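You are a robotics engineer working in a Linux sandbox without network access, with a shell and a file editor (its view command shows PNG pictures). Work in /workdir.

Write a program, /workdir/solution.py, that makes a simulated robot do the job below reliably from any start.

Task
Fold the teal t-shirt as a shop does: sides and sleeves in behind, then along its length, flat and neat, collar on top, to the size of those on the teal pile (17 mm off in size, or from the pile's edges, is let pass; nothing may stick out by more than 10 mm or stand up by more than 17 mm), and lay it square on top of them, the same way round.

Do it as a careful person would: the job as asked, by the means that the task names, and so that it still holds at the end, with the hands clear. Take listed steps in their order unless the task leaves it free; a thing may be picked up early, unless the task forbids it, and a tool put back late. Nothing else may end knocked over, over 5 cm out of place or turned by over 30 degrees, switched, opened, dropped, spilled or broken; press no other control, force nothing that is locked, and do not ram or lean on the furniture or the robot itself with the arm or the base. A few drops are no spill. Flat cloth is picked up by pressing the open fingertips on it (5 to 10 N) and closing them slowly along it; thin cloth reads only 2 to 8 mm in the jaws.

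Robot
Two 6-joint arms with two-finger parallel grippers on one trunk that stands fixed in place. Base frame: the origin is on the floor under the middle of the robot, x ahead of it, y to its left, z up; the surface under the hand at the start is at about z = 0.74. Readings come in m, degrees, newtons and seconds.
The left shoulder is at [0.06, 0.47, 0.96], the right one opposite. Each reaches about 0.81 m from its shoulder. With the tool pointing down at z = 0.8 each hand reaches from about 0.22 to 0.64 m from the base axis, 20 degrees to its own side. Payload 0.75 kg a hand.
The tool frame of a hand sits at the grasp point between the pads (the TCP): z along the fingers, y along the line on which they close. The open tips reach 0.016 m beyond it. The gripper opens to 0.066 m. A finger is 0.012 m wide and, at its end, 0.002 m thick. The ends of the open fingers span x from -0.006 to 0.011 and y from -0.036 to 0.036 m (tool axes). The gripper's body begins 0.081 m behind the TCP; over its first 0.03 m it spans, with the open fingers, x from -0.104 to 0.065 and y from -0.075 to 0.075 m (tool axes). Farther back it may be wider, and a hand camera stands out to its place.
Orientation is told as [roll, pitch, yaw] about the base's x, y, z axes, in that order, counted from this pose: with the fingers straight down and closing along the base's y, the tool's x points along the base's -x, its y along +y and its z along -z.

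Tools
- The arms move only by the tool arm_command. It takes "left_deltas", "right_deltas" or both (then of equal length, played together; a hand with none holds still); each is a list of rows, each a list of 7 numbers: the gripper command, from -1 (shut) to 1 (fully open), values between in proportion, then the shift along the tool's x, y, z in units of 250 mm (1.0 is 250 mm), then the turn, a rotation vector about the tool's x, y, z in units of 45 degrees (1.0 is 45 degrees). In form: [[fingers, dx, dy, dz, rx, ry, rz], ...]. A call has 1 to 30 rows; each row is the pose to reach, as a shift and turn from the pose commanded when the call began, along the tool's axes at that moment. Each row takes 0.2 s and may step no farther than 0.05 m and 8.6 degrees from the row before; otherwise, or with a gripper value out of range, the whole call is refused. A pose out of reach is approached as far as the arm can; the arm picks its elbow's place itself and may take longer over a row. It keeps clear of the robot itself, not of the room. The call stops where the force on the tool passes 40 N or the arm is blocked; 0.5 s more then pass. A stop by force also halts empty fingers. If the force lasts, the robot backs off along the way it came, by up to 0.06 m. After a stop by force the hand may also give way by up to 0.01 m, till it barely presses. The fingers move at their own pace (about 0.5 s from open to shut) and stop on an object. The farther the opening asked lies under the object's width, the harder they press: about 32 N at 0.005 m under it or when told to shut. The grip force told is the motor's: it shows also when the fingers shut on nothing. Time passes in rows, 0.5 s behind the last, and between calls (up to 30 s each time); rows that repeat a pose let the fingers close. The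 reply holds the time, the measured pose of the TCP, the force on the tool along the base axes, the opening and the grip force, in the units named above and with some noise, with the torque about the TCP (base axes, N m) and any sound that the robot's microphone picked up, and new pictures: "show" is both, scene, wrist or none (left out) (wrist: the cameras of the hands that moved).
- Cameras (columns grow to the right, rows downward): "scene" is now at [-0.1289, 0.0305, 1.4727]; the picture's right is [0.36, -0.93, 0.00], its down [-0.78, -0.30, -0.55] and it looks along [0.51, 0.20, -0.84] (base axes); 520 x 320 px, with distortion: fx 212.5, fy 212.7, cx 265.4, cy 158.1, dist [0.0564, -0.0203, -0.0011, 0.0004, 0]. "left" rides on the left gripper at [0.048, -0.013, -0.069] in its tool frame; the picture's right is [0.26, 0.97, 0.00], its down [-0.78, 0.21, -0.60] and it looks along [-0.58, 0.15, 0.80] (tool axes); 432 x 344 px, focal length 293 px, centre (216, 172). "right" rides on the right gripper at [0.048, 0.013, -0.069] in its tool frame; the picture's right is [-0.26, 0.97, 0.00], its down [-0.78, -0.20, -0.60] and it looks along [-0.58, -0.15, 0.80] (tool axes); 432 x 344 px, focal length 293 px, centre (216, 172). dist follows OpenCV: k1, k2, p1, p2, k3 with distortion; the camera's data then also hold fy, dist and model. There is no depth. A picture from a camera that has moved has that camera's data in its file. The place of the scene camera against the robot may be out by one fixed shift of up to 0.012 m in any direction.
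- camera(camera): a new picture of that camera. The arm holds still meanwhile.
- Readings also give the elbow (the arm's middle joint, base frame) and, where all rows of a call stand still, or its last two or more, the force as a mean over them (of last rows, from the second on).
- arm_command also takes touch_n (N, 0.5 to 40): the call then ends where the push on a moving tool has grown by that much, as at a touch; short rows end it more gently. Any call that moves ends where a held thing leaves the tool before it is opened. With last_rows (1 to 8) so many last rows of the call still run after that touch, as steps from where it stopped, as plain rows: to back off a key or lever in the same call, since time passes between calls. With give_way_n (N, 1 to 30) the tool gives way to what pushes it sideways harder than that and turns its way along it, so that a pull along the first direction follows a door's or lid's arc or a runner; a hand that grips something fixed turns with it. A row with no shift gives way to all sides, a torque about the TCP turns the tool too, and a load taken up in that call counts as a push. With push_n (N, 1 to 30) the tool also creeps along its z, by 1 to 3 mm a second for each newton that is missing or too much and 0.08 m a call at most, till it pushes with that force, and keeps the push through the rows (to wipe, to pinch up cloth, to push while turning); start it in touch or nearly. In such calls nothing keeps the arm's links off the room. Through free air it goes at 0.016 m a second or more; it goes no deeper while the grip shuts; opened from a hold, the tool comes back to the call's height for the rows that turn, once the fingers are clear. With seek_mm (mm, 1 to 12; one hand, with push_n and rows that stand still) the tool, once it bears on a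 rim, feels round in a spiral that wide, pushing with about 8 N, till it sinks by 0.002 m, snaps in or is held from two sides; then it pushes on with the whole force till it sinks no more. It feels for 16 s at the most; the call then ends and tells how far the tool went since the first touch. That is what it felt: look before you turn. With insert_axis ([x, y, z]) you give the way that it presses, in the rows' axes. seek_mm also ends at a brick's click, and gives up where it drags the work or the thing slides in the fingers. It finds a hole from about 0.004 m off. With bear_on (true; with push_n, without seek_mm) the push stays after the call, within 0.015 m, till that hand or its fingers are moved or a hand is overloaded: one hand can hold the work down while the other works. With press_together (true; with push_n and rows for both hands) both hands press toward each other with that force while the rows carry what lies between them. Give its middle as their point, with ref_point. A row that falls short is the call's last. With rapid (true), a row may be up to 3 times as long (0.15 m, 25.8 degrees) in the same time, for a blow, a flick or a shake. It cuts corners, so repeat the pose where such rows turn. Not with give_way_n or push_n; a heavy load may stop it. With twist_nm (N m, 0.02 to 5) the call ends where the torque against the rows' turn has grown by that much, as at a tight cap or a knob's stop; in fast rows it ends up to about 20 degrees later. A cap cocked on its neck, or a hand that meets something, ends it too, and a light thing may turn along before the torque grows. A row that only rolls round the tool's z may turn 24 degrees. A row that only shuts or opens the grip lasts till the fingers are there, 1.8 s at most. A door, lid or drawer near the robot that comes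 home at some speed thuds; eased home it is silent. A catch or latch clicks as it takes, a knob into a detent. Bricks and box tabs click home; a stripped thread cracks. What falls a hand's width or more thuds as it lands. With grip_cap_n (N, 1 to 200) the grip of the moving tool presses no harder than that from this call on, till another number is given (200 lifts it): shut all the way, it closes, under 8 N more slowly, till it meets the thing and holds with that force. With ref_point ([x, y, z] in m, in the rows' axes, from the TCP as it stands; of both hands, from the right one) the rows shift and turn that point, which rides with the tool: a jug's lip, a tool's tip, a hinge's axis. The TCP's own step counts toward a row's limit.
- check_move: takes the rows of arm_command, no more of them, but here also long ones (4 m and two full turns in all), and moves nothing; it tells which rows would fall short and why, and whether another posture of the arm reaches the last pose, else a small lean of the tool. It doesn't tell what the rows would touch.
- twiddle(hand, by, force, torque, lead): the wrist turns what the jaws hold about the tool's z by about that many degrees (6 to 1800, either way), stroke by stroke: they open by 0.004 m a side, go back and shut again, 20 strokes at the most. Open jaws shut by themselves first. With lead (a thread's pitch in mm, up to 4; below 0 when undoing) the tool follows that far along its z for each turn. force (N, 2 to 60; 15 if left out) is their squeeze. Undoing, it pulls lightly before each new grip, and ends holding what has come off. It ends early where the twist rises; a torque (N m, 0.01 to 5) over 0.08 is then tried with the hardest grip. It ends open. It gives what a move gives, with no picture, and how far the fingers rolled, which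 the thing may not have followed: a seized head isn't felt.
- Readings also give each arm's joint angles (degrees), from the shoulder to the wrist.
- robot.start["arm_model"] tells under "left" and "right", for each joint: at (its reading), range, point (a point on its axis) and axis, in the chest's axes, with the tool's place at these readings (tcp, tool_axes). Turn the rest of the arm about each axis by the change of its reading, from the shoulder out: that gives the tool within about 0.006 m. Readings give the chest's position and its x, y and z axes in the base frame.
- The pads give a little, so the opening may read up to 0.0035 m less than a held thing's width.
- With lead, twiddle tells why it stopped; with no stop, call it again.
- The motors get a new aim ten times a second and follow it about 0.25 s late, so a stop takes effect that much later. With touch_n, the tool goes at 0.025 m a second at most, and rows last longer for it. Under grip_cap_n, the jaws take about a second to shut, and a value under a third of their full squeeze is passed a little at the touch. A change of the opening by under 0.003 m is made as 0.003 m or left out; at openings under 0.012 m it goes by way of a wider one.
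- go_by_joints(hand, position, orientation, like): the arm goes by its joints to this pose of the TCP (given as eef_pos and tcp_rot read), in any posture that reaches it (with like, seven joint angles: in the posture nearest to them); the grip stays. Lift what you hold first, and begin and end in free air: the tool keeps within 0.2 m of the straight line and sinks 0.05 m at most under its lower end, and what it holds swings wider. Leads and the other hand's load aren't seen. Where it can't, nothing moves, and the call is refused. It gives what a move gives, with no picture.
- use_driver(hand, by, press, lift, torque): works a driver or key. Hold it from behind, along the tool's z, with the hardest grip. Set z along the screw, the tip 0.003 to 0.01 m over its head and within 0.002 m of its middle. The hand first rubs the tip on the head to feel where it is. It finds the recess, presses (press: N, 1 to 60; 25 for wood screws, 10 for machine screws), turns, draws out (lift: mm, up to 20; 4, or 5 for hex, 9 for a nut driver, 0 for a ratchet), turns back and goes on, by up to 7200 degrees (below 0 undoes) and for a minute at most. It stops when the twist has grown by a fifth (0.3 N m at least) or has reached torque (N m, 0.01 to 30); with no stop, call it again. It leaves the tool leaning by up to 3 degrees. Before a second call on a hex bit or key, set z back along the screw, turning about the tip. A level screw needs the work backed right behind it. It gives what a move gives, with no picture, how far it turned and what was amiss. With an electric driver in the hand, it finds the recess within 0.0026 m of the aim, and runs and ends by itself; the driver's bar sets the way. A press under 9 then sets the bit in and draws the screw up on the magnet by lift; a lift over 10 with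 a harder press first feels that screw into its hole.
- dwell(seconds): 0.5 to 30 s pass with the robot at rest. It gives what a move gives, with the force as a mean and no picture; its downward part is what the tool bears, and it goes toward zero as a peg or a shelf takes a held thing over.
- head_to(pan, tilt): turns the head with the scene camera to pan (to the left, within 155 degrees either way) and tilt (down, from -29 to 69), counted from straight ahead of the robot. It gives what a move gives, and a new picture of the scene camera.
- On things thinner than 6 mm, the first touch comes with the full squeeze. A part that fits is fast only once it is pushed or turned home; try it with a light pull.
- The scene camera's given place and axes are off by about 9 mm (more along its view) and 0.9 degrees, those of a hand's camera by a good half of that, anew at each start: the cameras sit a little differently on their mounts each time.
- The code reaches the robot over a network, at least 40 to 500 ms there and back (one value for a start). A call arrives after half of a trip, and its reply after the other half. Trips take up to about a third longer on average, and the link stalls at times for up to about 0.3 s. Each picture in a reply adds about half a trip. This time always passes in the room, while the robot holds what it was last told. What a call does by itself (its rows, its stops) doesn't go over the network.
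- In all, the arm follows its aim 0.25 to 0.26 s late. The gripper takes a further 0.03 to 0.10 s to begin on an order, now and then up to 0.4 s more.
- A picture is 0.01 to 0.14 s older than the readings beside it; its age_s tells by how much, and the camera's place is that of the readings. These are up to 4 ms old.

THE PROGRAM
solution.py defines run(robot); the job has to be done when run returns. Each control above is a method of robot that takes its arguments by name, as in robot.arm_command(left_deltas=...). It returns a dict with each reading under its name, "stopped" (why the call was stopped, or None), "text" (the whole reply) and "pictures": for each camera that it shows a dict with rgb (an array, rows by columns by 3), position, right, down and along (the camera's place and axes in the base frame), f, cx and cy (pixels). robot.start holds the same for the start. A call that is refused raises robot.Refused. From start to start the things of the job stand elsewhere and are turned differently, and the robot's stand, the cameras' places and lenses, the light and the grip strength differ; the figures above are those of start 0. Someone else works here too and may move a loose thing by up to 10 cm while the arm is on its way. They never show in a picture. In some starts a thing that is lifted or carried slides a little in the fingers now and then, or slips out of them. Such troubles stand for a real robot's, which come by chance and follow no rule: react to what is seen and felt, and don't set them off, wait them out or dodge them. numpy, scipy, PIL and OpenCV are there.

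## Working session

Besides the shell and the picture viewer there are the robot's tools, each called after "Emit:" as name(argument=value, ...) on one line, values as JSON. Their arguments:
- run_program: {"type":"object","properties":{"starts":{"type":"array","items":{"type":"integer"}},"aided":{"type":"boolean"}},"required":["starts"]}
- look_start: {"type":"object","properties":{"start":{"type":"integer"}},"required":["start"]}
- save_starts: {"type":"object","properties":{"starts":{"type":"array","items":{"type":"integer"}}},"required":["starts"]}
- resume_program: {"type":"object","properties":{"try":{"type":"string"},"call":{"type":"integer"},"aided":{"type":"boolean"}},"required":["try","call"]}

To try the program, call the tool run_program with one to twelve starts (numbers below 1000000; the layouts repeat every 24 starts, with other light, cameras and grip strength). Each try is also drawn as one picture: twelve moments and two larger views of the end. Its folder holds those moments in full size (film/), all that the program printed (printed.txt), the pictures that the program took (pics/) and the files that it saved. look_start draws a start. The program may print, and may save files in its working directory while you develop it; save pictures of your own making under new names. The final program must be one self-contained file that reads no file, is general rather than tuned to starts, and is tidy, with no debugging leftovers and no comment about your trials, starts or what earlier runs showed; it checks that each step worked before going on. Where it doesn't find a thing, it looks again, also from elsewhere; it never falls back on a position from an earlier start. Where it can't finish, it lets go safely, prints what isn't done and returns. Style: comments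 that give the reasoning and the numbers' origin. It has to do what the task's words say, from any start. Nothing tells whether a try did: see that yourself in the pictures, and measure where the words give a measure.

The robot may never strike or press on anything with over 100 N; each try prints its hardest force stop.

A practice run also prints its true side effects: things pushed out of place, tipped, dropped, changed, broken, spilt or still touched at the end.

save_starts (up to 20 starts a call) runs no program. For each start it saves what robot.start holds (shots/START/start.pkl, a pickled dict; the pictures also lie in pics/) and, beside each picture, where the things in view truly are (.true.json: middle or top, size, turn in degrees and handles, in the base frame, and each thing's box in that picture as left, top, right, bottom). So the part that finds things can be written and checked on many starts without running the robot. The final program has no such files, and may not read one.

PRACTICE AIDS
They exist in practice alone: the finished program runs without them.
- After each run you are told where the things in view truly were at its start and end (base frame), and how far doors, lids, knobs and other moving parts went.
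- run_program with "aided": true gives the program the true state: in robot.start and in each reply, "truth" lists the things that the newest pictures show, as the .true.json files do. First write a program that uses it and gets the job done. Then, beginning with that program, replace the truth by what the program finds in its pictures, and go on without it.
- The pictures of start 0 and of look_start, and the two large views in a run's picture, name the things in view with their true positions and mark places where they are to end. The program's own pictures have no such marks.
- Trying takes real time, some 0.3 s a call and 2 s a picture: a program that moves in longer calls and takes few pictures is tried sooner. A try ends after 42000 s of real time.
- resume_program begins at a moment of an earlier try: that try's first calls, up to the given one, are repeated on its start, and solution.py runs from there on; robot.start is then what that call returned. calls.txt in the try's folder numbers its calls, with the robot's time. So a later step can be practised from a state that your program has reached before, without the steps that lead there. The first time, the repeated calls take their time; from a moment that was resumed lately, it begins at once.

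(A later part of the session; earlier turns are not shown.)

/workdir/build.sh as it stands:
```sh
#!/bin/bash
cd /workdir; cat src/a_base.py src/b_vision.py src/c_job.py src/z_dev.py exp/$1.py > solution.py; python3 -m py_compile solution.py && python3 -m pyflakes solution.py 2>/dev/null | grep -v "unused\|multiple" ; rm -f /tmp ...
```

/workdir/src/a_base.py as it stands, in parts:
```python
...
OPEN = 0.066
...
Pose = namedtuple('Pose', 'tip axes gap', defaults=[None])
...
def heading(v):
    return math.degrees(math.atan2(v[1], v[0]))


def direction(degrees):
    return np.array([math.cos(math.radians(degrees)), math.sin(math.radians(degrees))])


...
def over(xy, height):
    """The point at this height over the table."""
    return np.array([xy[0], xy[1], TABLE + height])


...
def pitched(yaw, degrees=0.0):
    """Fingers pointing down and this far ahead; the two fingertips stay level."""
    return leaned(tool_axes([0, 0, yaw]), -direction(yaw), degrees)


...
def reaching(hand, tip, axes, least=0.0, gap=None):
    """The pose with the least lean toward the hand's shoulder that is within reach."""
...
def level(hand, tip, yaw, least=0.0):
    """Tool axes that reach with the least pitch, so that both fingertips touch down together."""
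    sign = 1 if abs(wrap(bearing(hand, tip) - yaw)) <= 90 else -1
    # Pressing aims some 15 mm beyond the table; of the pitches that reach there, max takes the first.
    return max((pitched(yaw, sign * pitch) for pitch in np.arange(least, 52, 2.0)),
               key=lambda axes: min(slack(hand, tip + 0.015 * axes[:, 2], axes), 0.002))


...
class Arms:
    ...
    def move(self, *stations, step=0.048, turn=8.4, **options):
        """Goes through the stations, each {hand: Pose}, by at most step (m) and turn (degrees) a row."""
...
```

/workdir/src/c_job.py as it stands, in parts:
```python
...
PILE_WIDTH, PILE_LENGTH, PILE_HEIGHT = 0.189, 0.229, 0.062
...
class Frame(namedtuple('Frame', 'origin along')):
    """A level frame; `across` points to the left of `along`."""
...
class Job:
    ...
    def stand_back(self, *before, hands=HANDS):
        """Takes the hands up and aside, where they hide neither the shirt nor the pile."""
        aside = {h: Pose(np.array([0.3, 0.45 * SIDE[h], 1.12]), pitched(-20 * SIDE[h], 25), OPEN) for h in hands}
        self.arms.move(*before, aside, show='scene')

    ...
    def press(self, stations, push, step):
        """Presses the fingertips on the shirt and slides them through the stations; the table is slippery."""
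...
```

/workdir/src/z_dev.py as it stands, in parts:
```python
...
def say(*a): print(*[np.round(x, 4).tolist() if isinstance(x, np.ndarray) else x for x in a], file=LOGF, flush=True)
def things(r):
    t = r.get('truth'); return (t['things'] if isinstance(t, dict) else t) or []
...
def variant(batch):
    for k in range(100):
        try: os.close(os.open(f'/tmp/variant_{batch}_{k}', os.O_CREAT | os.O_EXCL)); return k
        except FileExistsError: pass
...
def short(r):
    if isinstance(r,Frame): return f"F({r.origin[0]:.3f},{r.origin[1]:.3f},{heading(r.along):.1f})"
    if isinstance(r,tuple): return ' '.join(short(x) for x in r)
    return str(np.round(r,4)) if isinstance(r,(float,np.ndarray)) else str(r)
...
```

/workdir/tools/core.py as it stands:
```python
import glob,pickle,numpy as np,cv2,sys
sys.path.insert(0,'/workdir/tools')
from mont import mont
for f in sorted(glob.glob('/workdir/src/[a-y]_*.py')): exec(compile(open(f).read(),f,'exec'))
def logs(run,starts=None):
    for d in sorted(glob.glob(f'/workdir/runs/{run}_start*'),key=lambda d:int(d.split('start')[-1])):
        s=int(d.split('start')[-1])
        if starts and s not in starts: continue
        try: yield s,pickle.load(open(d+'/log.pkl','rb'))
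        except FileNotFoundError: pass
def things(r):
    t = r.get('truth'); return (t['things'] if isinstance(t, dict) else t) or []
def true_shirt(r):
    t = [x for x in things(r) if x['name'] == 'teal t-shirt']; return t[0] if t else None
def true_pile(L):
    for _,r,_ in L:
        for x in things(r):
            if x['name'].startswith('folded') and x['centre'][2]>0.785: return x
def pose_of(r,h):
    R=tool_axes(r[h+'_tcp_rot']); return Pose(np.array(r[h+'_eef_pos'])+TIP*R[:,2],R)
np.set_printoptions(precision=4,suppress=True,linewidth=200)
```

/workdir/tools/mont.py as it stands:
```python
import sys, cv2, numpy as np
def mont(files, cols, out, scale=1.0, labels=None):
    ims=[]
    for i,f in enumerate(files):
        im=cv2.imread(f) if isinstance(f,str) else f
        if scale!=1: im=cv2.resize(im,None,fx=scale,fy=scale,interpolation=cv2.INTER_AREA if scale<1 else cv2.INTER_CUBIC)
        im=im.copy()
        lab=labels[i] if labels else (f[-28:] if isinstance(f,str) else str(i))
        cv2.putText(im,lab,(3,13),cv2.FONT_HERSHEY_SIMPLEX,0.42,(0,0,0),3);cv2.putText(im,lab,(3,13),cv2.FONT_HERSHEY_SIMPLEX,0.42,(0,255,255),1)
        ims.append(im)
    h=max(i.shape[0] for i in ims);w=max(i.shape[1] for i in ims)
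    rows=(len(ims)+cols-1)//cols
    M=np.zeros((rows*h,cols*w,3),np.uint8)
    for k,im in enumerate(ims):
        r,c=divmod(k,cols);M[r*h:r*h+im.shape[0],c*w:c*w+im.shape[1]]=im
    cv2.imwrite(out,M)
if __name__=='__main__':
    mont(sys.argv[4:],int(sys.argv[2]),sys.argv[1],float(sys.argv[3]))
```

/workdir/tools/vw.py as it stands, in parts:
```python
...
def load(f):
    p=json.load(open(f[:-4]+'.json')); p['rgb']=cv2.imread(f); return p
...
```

View /workdir/v/a.png

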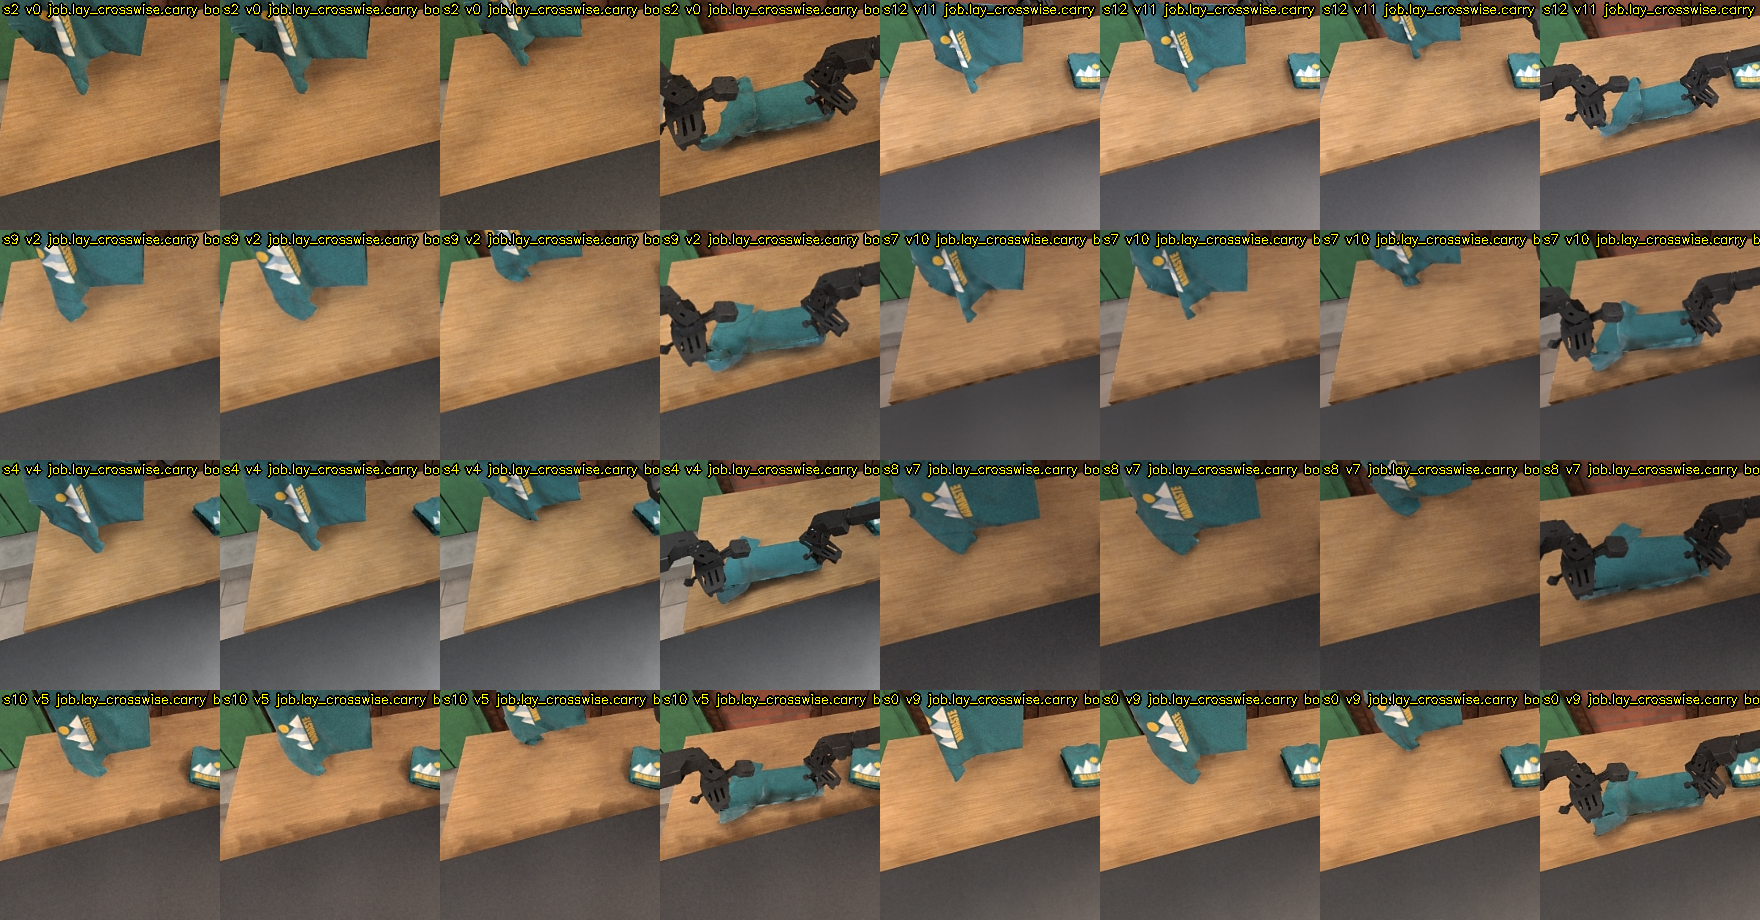

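View /workdir/v/b.png

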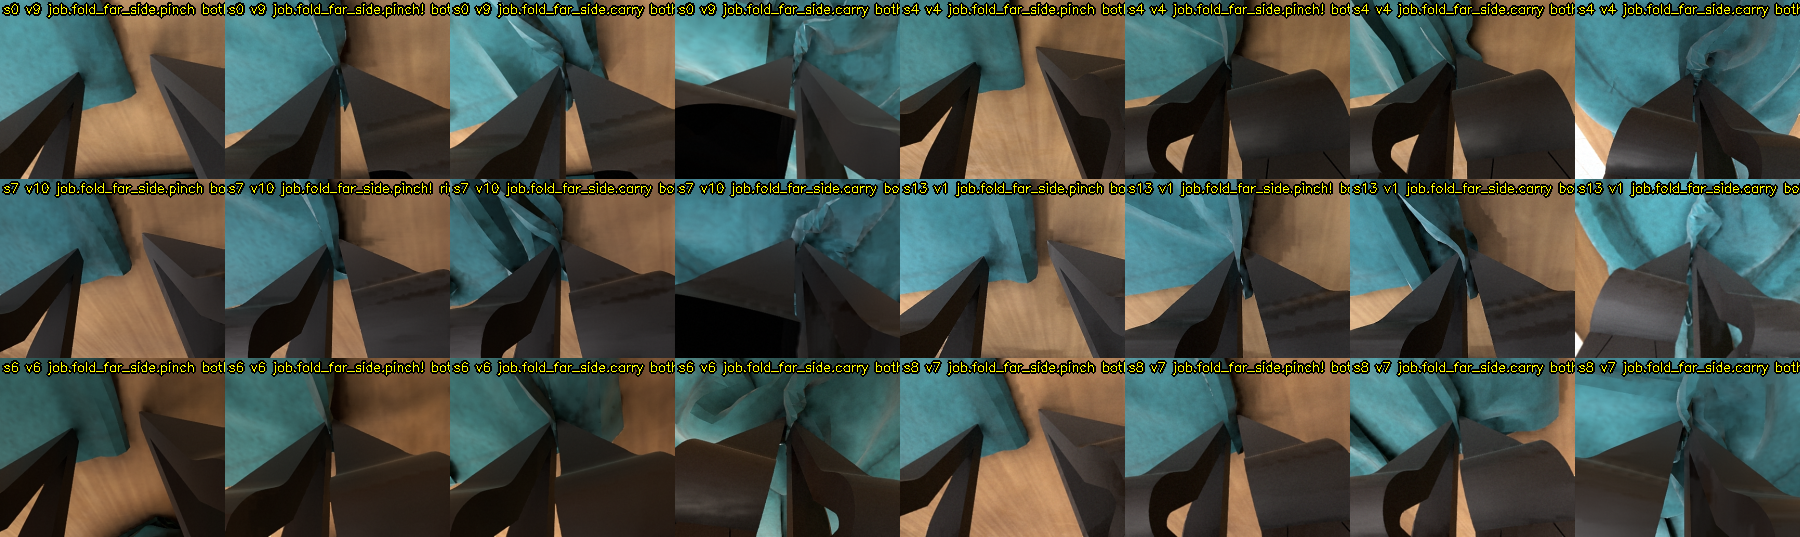

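```bash
cd /workdir && python3 - <<'EOF'
exec(open('/workdir/tools/core.py').read())
for s,L in logs('028'):
    H=[r for t,r,_ in L if 'lay_crosswise.carry' in t]
    if len(H)<2: continue
    r=H[1]; T=true_shirt(r); a=pose_of(r,'left').tip; b=pose_of(r,'right').tip; c=np.array(T['own_corners'])
    f=lambda v: np.round(1000*v).astype(int)
    print(s,open(f'runs/028_start{s}/log.txt').readline().split()[3],'span',f(np.linalg.norm(a-b)),'cuff',f(c[2]-a),'hem',f(c[1]-b),'cuff-hem',f(np.linalg.norm(c[2]-c[1])),'neck',f(T['neck']-a),'farcuff',f(c[3]-a),'farhem',f(c[0]-b))
EOF
CROP=0,0,520,320 python3 - <<'EOF'
import cv2
a=cv2.imread('/workdir/runs/028_start8/film.png'); print(a.shape)
EOF
ls runs/028_start8/film | tail -4; python3 - <<'EOF'
import pickle,json
L=pickle.load(open('/workdir/runs/028_start8/log.pkl','rb'))
t=L[-1][1]['truth']; 
for x in (t['things'] if isinstance(t,dict) else t): print({k:v for k,v in x.items() if k not in ('box',)})
EOF
```

```text
0 0.315, span 312 cuff [ 2  5 -5] hem [-3 -6  3] cuff-hem 320 neck [  61   36 -247] farcuff [ -29  -45 -466] farhem [  10   -7 -290]
1 0.315, span 309 cuff [ 7 -3  5] hem [  2 -11   0] cuff-hem 318 neck [  51    4 -253] farcuff [  -9  -50 -469] farhem [   1  -22 -289]
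2 0.33, span 321 cuff [  9 -15   5] hem [-3 -8 -7] cuff-hem 318 neck [  -2   11 -249] farcuff [ -17  -74 -442] farhem [  -6    4 -293]
4 0.33, span 326 cuff [ 7 -6  5] hem [ 1 -7 -1] cuff-hem 329 neck [  28   51 -246] farcuff [  -9  -67 -459] farhem [   5   -5 -288]
6 0.33, span 327 cuff [ 5 -4 -3] hem [  0 -10   8] cuff-hem 329 neck [  21   45 -249] farcuff [   7  -76 -460] farhem [   7   -7 -285]
7 0.33, span 321 cuff [ -3  -3 -15] hem [  2 -14   0] cuff-hem 327 neck [  29   36 -264] farcuff [   2  -76 -470] farhem [  -8  -15 -291]
8 0.315, span 309 cuff [  3   7 -11] hem [ -1 -12   6] cuff-hem 323 neck [  66   40 -270] farcuff [  -1  -46 -496] farhem [   0  -60 -293]
9 0.33, span 323 cuff [  4   1 -10] hem [ 1  1 -4] cuff-hem 322 neck [  56  -48 -245] farcuff [ -27  -61 -463] farhem [  -1  -11 -288]
10 0.315, span 317 cuff [1 4 0] hem [  1 -12   2] cuff-hem 331 neck [  67    8 -255] farcuff [   0  -46 -478] farhem [   1  -32 -291]
12 0.315, span 310 cuff [  6 -11  -2] hem [ 1 -5  0] cuff-hem 304 neck [  33   41 -253] farcuff [  -1  -64 -467] farhem [   6  -16 -290]
13 0.315, span 314 cuff [-5  9  5] hem [ 1 -4 -9] cuff-hem 330 neck [  64   24 -253] farcuff [   0  -29 -480] farhem [   1  -31 -288]
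(1000, 1280, 3)
08_136s.png
09_162s.png
10_186s.png
11_202s.png
{'name': 'teal t-shirt', 'centre': [0.331, -0.547, 0.813], 'corners': [[0.232, -0.64, 0.805], [0.42, -0.652, 0.8], [0.43, -0.449, 0.817], [0.243, -0.452, 0.817]], 'top_z': 0.838, 'own_corners': [[0.422, -0.535, 0.812], [0.41, -0.609, 0.811], [0.368, -0.567, 0.807], [0.354, -0.484, 0.811]], 'lies_open': 0.29, 'neck': [0.435, -0.545, 0.797]}
{'name': 'folded teal t-shirt', 'centre': [0.31, -0.532, 0.792], 'size': [0.189, 0.229, 0.021], 'yaw': -84.0, 'tilt': 0, 'foot_top_z': [0.782, 0.802]}
{'name': 'folded teal t-shirt', 'centre': [0.331, -0.522, 0.771], 'size': [0.189, 0.229, 0.021], 'yaw': -69.0, 'tilt': 0, 'foot_top_z': [0.758, 0.783]}
{'name': 'folded teal t-shirt', 'centre': [0.335, -0.512, 0.75], 'size': [0.189, 0.229, 0.021], 'yaw': -72.0, 'tilt': 0, 'foot_top_z': [0.738, 0.762]}
```

```bash
cd /workdir && cat > exp/h1.py <<'EOF'
P={}
def slabs(j):
    return sorted([x for x in things(j.arms.reading) if x['name'].startswith('fold')],key=lambda x:-x['centre'][2])
def show(j,tag,exp=None):
    S=slabs(j); say('SLABS',tag,[(x['centre'][0],x['centre'][1],x['yaw']+90) for x in S],'exp',exp and short(exp))
    return Frame(np.array(S[0]['centre'][:2]),direction(S[0]['yaw']+90))
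def shove(j,pile,way,turn,lean,offset=None,gap=OPEN):
    s=np.sign(way); h='right'
    e=np.clip(0.012*math.radians(turn)/way,-0.07,0.07) if offset is None else offset
    def at(t,clear=0.0,z=0.01):
        a=heading(pile.along)+turn*t; chord=way*t*np.sinc(turn*t/360)
        f=Frame(pile.origin+chord*direction(heading(pile.along)+90+turn*t/2),direction(a))
        return f,{h:reaching(h,over(f.at(e,-s*(PILE_WIDTH/2+0.006+clear)),z),pitched(a-90,-s*lean),gap=gap)}
    j.arms.move(at(0,0.03,0.15)[1],at(0,0.03,0.02)[1])
    j.arms.move(at(0,0.02)[1],*[at(t)[1] for t in np.linspace(0,1,7)],at(1)[1],step=0.02,turn=5,show='scene')
    j.arms.move(at(1,0.03,0.015)[1],at(1,0.04,0.16)[1],show='scene')
    return at(1)[0]
def job(robot):
    k=variant('h1'); lean=[20,5,30][k%3]; say('variant',k,lean)
    j=Job(robot); j.stand_back(); j.arms.reading=robot.head_to(pan=-25,tilt=47)
    p=show(j,'start')
    p=show(j,'straight',shove(j,p,0.10,0,lean))
    t=40 if heading(p.along)<0 else -40
    p=show(j,'turn',shove(j,p,0.09,t,lean))
    p=show(j,'turnback',shove(j,p,-0.09,-t,lean))
    p=show(j,'back',shove(j,p,-0.10,0,lean))
    def pressed(f): return {'right':Pose(over(f.origin,0.075),level('right',over(f.origin,0.06),heading(f.along)-90),OPEN)}
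    g=Frame(p.at(0,0.08),direction(heading(p.along)+20))
    j.press([pressed(p),pressed(g)],[15,8][k%2],0.015); show(j,'top',g)
EOF
./build.sh h1
```

```text
(no output)
```

Emit:
run_program(starts=[8,9,15,4,2,5], aided=true)

```text
start 8: the program ran to its end; ended at 32 s after 17 calls; force stops 1, the hardest at 53 N; side effects: tee pile was pushed out of place; tee pile was pushed out of place; picture: runs/033_start8/film.png
truly, at the start (base frame, m): teal t-shirt middle [0.381, -0.036, 0.768], its own corners (two of the hem, then the upper outer ends) [[0.33, 0.005, 0.742], [0.321, -0.086, 0.742], [0.338, -0.123, 0.741], [0.373, 0.057, 0.741]], the middle of its top edge [0.464, -0.095, 0.742], 20% lying open; folded teal t-shirt middle [0.325, -0.515, 0.792], turned -70.0 degrees; folded teal t-shirt middle [0.331, -0.522, 0.771], turned -69.0 degrees; folded teal t-shirt middle [0.335, -0.512, 0.75], turned -72.0 degrees
truly, at the end (base frame, m): teal t-shirt middle [0.381, -0.036, 0.768], its own corners (two of the hem, then the upper outer ends) [[0.33, 0.005, 0.742], [0.321, -0.086, 0.742], [0.338, -0.123, 0.741], [0.373, 0.057, 0.741]], the middle of its top edge [0.464, -0.095, 0.742], 20% lying open; folded teal t-shirt middle [0.32, -0.453, 0.763], turned -94.0 degrees; folded teal t-shirt middle [0.331, -0.322, 0.771], turned -92.0 degrees; folded teal t-shirt middle [0.314, -0.504, 0.75], turned -94.0 degrees

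start 9: the program crashed; ended at 4 s after 2 calls; force stops 0; side effects: none; picture: runs/033_start9/film.png
truly, at the start (base frame, m): teal t-shirt middle [0.358, -0.017, 0.768], its own corners (two of the hem, then the upper outer ends) [[0.307, 0.025, 0.742], [0.298, -0.067, 0.742], [0.315, -0.104, 0.741], [0.351, 0.076, 0.741]], the middle of its top edge [0.441, -0.076, 0.742], 21% lying open
truly, at the end (base frame, m): teal t-shirt middle [0.358, -0.017, 0.768], its own corners (two of the hem, then the upper outer ends) [[0.307, 0.025, 0.742], [0.298, -0.067, 0.742], [0.315, -0.104, 0.741], [0.351, 0.076, 0.741]], the middle of its top edge [0.441, -0.076, 0.742], 21% lying open
Traceback (most recent call last):
  File "solution.py", line 807, in run
    try: job(t)
         ~~~^^^
  File "solution.py", line 830, in job
    p=show(j,'start')
  File "solution.py", line 815, in show
    return Frame(np.array(S[0]['centre'][:2]),direction(S[0]['yaw']+90))
                          ~^^^
IndexError: list index out of range

start 15: the program crashed; ended at 4 s after 2 calls; force stops 0; side effects: none; picture: runs/033_start15/film.png
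truly, at the start (base frame, m): teal t-shirt middle [0.474, -0.141, 0.768], its own corners (two of the hem, then the upper outer ends) [[0.409, -0.131, 0.742], [0.448, -0.214, 0.742], [0.481, -0.237, 0.741], [0.42, -0.064, 0.741]], the middle of its top edge [0.575, -0.15, 0.742], 21% lying open
truly, at the end (base frame, m): teal t-shirt middle [0.474, -0.141, 0.768], its own corners (two of the hem, then the upper outer ends) [[0.409, -0.131, 0.742], [0.448, -0.214, 0.742], [0.481, -0.237, 0.741], [0.42, -0.064, 0.741]], the middle of its top edge [0.575, -0.15, 0.742], 21% lying open
Traceback (most recent call last):
  File "solution.py", line 807, in run
    try: job(t)
         ~~~^^^
  File "solution.py", line 830, in job
    p=show(j,'start')
  File "solution.py", line 815, in show
    return Frame(np.array(S[0]['centre'][:2]),direction(S[0]['yaw']+90))
                          ~^^^
IndexError: list index out of range

start 4: the program ran to its end; ended at 40 s after 17 calls; force stops 0; side effects: tee pile was pushed out of place; picture: runs/033_start4/film.png
truly, at the start (base frame, m): teal t-shirt middle [0.535, -0.14, 0.768], its own corners (two of the hem, then the upper outer ends) [[0.474, -0.116, 0.742], [0.494, -0.206, 0.742], [0.521, -0.236, 0.741], [0.499, -0.054, 0.741]], the middle of its top edge [0.632, -0.17, 0.742], 20% lying open; folded teal t-shirt middle [0.541, -0.53, 0.792], turned -78.0 degrees
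truly, at the end (base frame, m): teal t-shirt middle [0.426, -0.283, 0.757], its own corners (two of the hem, then the upper outer ends) [[0.363, -0.255, 0.741], [0.385, -0.351, 0.741], [0.439, -0.369, 0.748], [0.391, -0.126, 0.751]], the middle of its top edge [0.548, -0.295, 0.75], 28% lying open; folded teal t-shirt middle [0.518, -0.427, 0.792], turned -56.0 degrees; folded teal t-shirt middle [0.525, -0.435, 0.771], turned -56.0 degrees; folded teal t-shirt middle [0.526, -0.431, 0.75], turned -57.0 degrees

start 2: the program ran to its end; ended at 42 s after 17 calls; force stops 0; side effects: tee pile was pushed out of place; picture: runs/033_start2/film.png
truly, at the start (base frame, m): teal t-shirt middle [0.386, -0.03, 0.768], its own corners (two of the hem, then the upper outer ends) [[0.321, -0.022, 0.742], [0.363, -0.104, 0.742], [0.397, -0.125, 0.741], [0.329, 0.045, 0.741]], the middle of its top edge [0.487, -0.034, 0.742], 20% lying open; folded teal t-shirt middle [0.357, -0.592, 0.792], turned -117.0 degrees; folded teal t-shirt middle [0.356, -0.596, 0.771], turned -116.0 degrees; folded teal t-shirt middle [0.363, -0.593, 0.75], turned -119.0 degrees
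truly, at the end (base frame, m): teal t-shirt middle [0.386, -0.03, 0.768], its own corners (two of the hem, then the upper outer ends) [[0.321, -0.022, 0.742], [0.363, -0.104, 0.742], [0.397, -0.125, 0.741], [0.329, 0.045, 0.741]], the middle of its top edge [0.487, -0.034, 0.742], 20% lying open; folded teal t-shirt middle [0.406, -0.509, 0.792], turned -112.0 degrees; folded teal t-shirt middle [0.407, -0.512, 0.771], turned -111.0 degrees; folded teal t-shirt middle [0.413, -0.51, 0.75], turned -111.0 degrees

start 5: the program ran to its end; ended at 40 s after 17 calls; force stops 0; side effects: tee pile was pushed out of place; picture: runs/033_start5/film.png
truly, at the start (base frame, m): teal t-shirt middle [0.4, -0.067, 0.768], its own corners (two of the hem, then the upper outer ends) [[0.336, -0.052, 0.742], [0.369, -0.138, 0.742], [0.4, -0.164, 0.741], [0.352, 0.013, 0.741]], the middle of its top edge [0.501, -0.083, 0.742], 20% lying open
truly, at the end (base frame, m): teal t-shirt middle [0.4, -0.067, 0.768], its own corners (two of the hem, then the upper outer ends) [[0.336, -0.052, 0.742], [0.369, -0.138, 0.742], [0.4, -0.164, 0.741], [0.352, 0.013, 0.741]], the middle of its top edge [0.501, -0.083, 0.742], 20% lying open; folded teal t-shirt middle [0.379, -0.576, 0.792], turned -78.0 degrees; folded teal t-shirt middle [0.385, -0.565, 0.771], turned -78.0 degrees; folded teal t-shirt middle [0.388, -0.558, 0.75], turned -80.0 degrees
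```

```bash
cd /workdir; for s in 8 4 2 5; do echo == $s; grep -h "variant\|SLABS\|stop\|reach" runs/033_start$s/log.txt | cut -c1-220; done; grep -A1 "^\[4\]\|^\[7\]\|^\[10\]\|^\[13\]\|^\[16\]" runs/033_start{8,2}/log.txt | grep tip | cut -c1-200
```

```text
== 8
variant 4 5
SLABS start [(0.325, -0.515, 20.0), (0.331, -0.522, 21.0), (0.335, -0.512, 18.0)] exp None
SLABS straight [(0.301, -0.41, 15.0), (0.307, -0.414, 16.0), (0.311, -0.413, 16.0)] exp F(0.291,-0.421,20.0)
[7] job.shove right t=14.8 real=20  ["right hand out of reach, approached as far as the arm can: row 5 (row 5: the arm would meet the robot's body; short by 0.01 m and 3.0 degrees)"]
[8] job.shove right t=15.7 real=22  ["right hand out of reach, approached as far as the arm can: row 1 (row 1: the arm would meet the robot's body; short by 0.026 m and 8.0 degrees)"]
SLABS turn [(0.301, -0.392, 3.0), (0.307, -0.395, 4.0), (0.31, -0.396, 4.0)] exp F(0.309,-0.322,-25.0)
[9] job.shove right t=16.6 real=24  ["right hand out of reach, approached as far as the arm can: row 1 (row 1: the arm would meet the robot's body; short by 0.045 m and 2.0 degrees)"]
[10] job.shove right t=17.5 real=27  ["right hand out of reach, approached as far as the arm can: row 1 (row 1: the arm would meet the robot's body; short by 0.019 m and 1.0 degrees)"]
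[11] job.shove right t=18.4 real=29  ["right hand out of reach, approached as far as the arm can: row 1 (row 1: the arm would meet the robot's body; short by 0.018 m and 7.0 degrees)"]
SLABS turnback [(0.301, -0.391, 2.0), (0.307, -0.394, 3.0), (0.31, -0.395, 3.0)] exp F(0.335,-0.473,43.0)
[13] job.shove right t=22.0 real=37 stopped in row 3 (right hand): the force on the tool passed its limit at 53 N (the readings are from after the stop); the commanded pose is now the measured one 
SLABS back [(0.325, -0.396, -5.0), (0.32, -0.454, -4.0), (0.314, -0.504, -4.0)] exp F(0.304,-0.491,2.0)
SLABS top [(0.331, -0.322, -2.0), (0.32, -0.453, -4.0), (0.314, -0.504, -4.0)] exp F(0.332,-0.316,15.0)
== 4
variant 2 30
SLABS start [(0.541, -0.53, 12.0), (0.547, -0.531, 13.0)] exp None
SLABS straight [(0.516, -0.426, 21.0), (0.522, -0.433, 22.0), (0.525, -0.425, 20.0)] exp F(0.520,-0.432,12.0)
SLABS turn [(0.518, -0.328, -25.0), (0.518, -0.331, -24.0), (0.523, -0.329, -24.0)] exp F(0.514,-0.338,-19.0)
SLABS turnback [(0.508, -0.406, 13.0), (0.514, -0.406, 14.0), (0.516, -0.401, 13.0)] exp F(0.510,-0.416,15.0)
SLABS back [(0.534, -0.492, 15.0), (0.54, -0.494, 17.0), (0.542, -0.489, 16.0)] exp F(0.530,-0.503,13.0)
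SLABS top [(0.518, -0.427, 34.0), (0.525, -0.435, 34.0), (0.526, -0.431, 33.0)] exp F(0.513,-0.415,35.0)
== 2
variant 0 20
SLABS start [(0.357, -0.592, -27.0), (0.356, -0.596, -26.0), (0.363, -0.593, -29.0)] exp None
SLABS straight [(0.405, -0.503, -27.0), (0.403, -0.506, -26.0), (0.409, -0.505, -26.0)] exp F(0.402,-0.503,-27.0)
SLABS turn [(0.421, -0.413, 16.0), (0.427, -0.416, 17.0), (0.432, -0.411, 17.0)] exp F(0.416,-0.415,13.0)
SLABS turnback [(0.414, -0.489, -26.0), (0.414, -0.492, -24.0), (0.42, -0.49, -24.0)] exp F(0.415,-0.501,-24.0)
SLABS back [(0.373, -0.564, -30.0), (0.374, -0.563, -29.0), (0.38, -0.562, -29.0)] exp F(0.370,-0.579,-26.0)
SLABS top [(0.406, -0.509, -22.0), (0.407, -0.512, -21.0), (0.413, -0.51, -21.0)] exp F(0.413,-0.495,-10.0)
== 5
variant 1 5
SLABS start [(0.392, -0.641, 13.0), (0.398, -0.643, 15.0), (0.403, -0.634, 12.0)] exp None
SLABS straight [(0.362, -0.533, 16.0), (0.367, -0.537, 18.0), (0.373, -0.536, 16.0)] exp F(0.370,-0.544,13.0)
SLABS turn [(0.374, -0.434, -26.0), (0.374, -0.437, -25.0), (0.376, -0.441, -25.0)] exp F(0.368,-0.445,-24.0)
SLABS turnback [(0.371, -0.516, 14.0), (0.375, -0.506, 11.0), (0.379, -0.502, 8.0)] exp F(0.365,-0.522,14.0)
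SLABS back [(0.388, -0.614, 14.0), (0.393, -0.604, 14.0), (0.396, -0.595, 12.0)] exp F(0.395,-0.613,14.0)
SLABS top [(0.379, -0.576, 12.0), (0.385, -0.565, 12.0), (0.388, -0.558, 10.0)] exp F(0.369,-0.536,34.0)
runs/033_start8/log.txt-     right tip [0.3265, -0.5124, 0.7476] [0.4, 6.1, -70.2] err [1, 3, -2] F [0.6, -1.7, -0.9] gap 0.066 
runs/033_start8/log.txt-     right tip [0.2463, -0.499, 0.7483] [0.6, 6.2, -82.2] err [44, -115, -2] F [2.2, -1.3, -1.7] gap 0.066 
runs/033_start8/log.txt-     right tip [0.2464, -0.497, 0.7492] [0.6, 6.1, -82.7] err [31, -50, -1] F [1.0, -1.4, -1.9] gap 0.066 
runs/033_start8/log.txt-     right tip [0.2991, -0.2532, 0.7711] [2.0, -4.0, -87.6] err [-2, 137, 21] F [-0.6, 0.9, 8.5] gap 0.0657 
runs/033_start8/log.txt-     right tip [0.331, -0.3225, 0.7771] [-0.4, -0.2, -76.1] err [-1, -6, -38] F [-2.2, -3.7, 9.3] gap 0.066 
runs/033_start2/log.txt-     right tip [0.3584, -0.5887, 0.7451] [-0.7, 21.2, -117.2] err [2, 4, -5] F [0.9, -1.2, -1.9] gap 0.066 
runs/033_start2/log.txt-     right tip [0.5054, -0.4964, 0.7478] [-0.2, 20.8, -77.5] err [-1, 1, -2] F [-2.0, 0.6, 0.4] gap 0.066 
runs/033_start2/log.txt-     right tip [0.5178, -0.4322, 0.7488] [-0.6, -19.5, -113.0] err [-2, 5, -1] F [-1.7, -0.1, 0.0] gap 0.066 
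runs/033_start2/log.txt-     right tip [0.4163, -0.4797, 0.7456] [-0.4, -19.5, -115.7] err [2, 9, -4] F [3.0, 2.3, 0.8] gap 0.066 
runs/033_start2/log.txt-     right tip [0.4137, -0.4998, 0.7957] [0.6, 0.1, -101.1] err [1, -5, -19] F [-5.2, -5.8, 14.5] gap 0.066 
```

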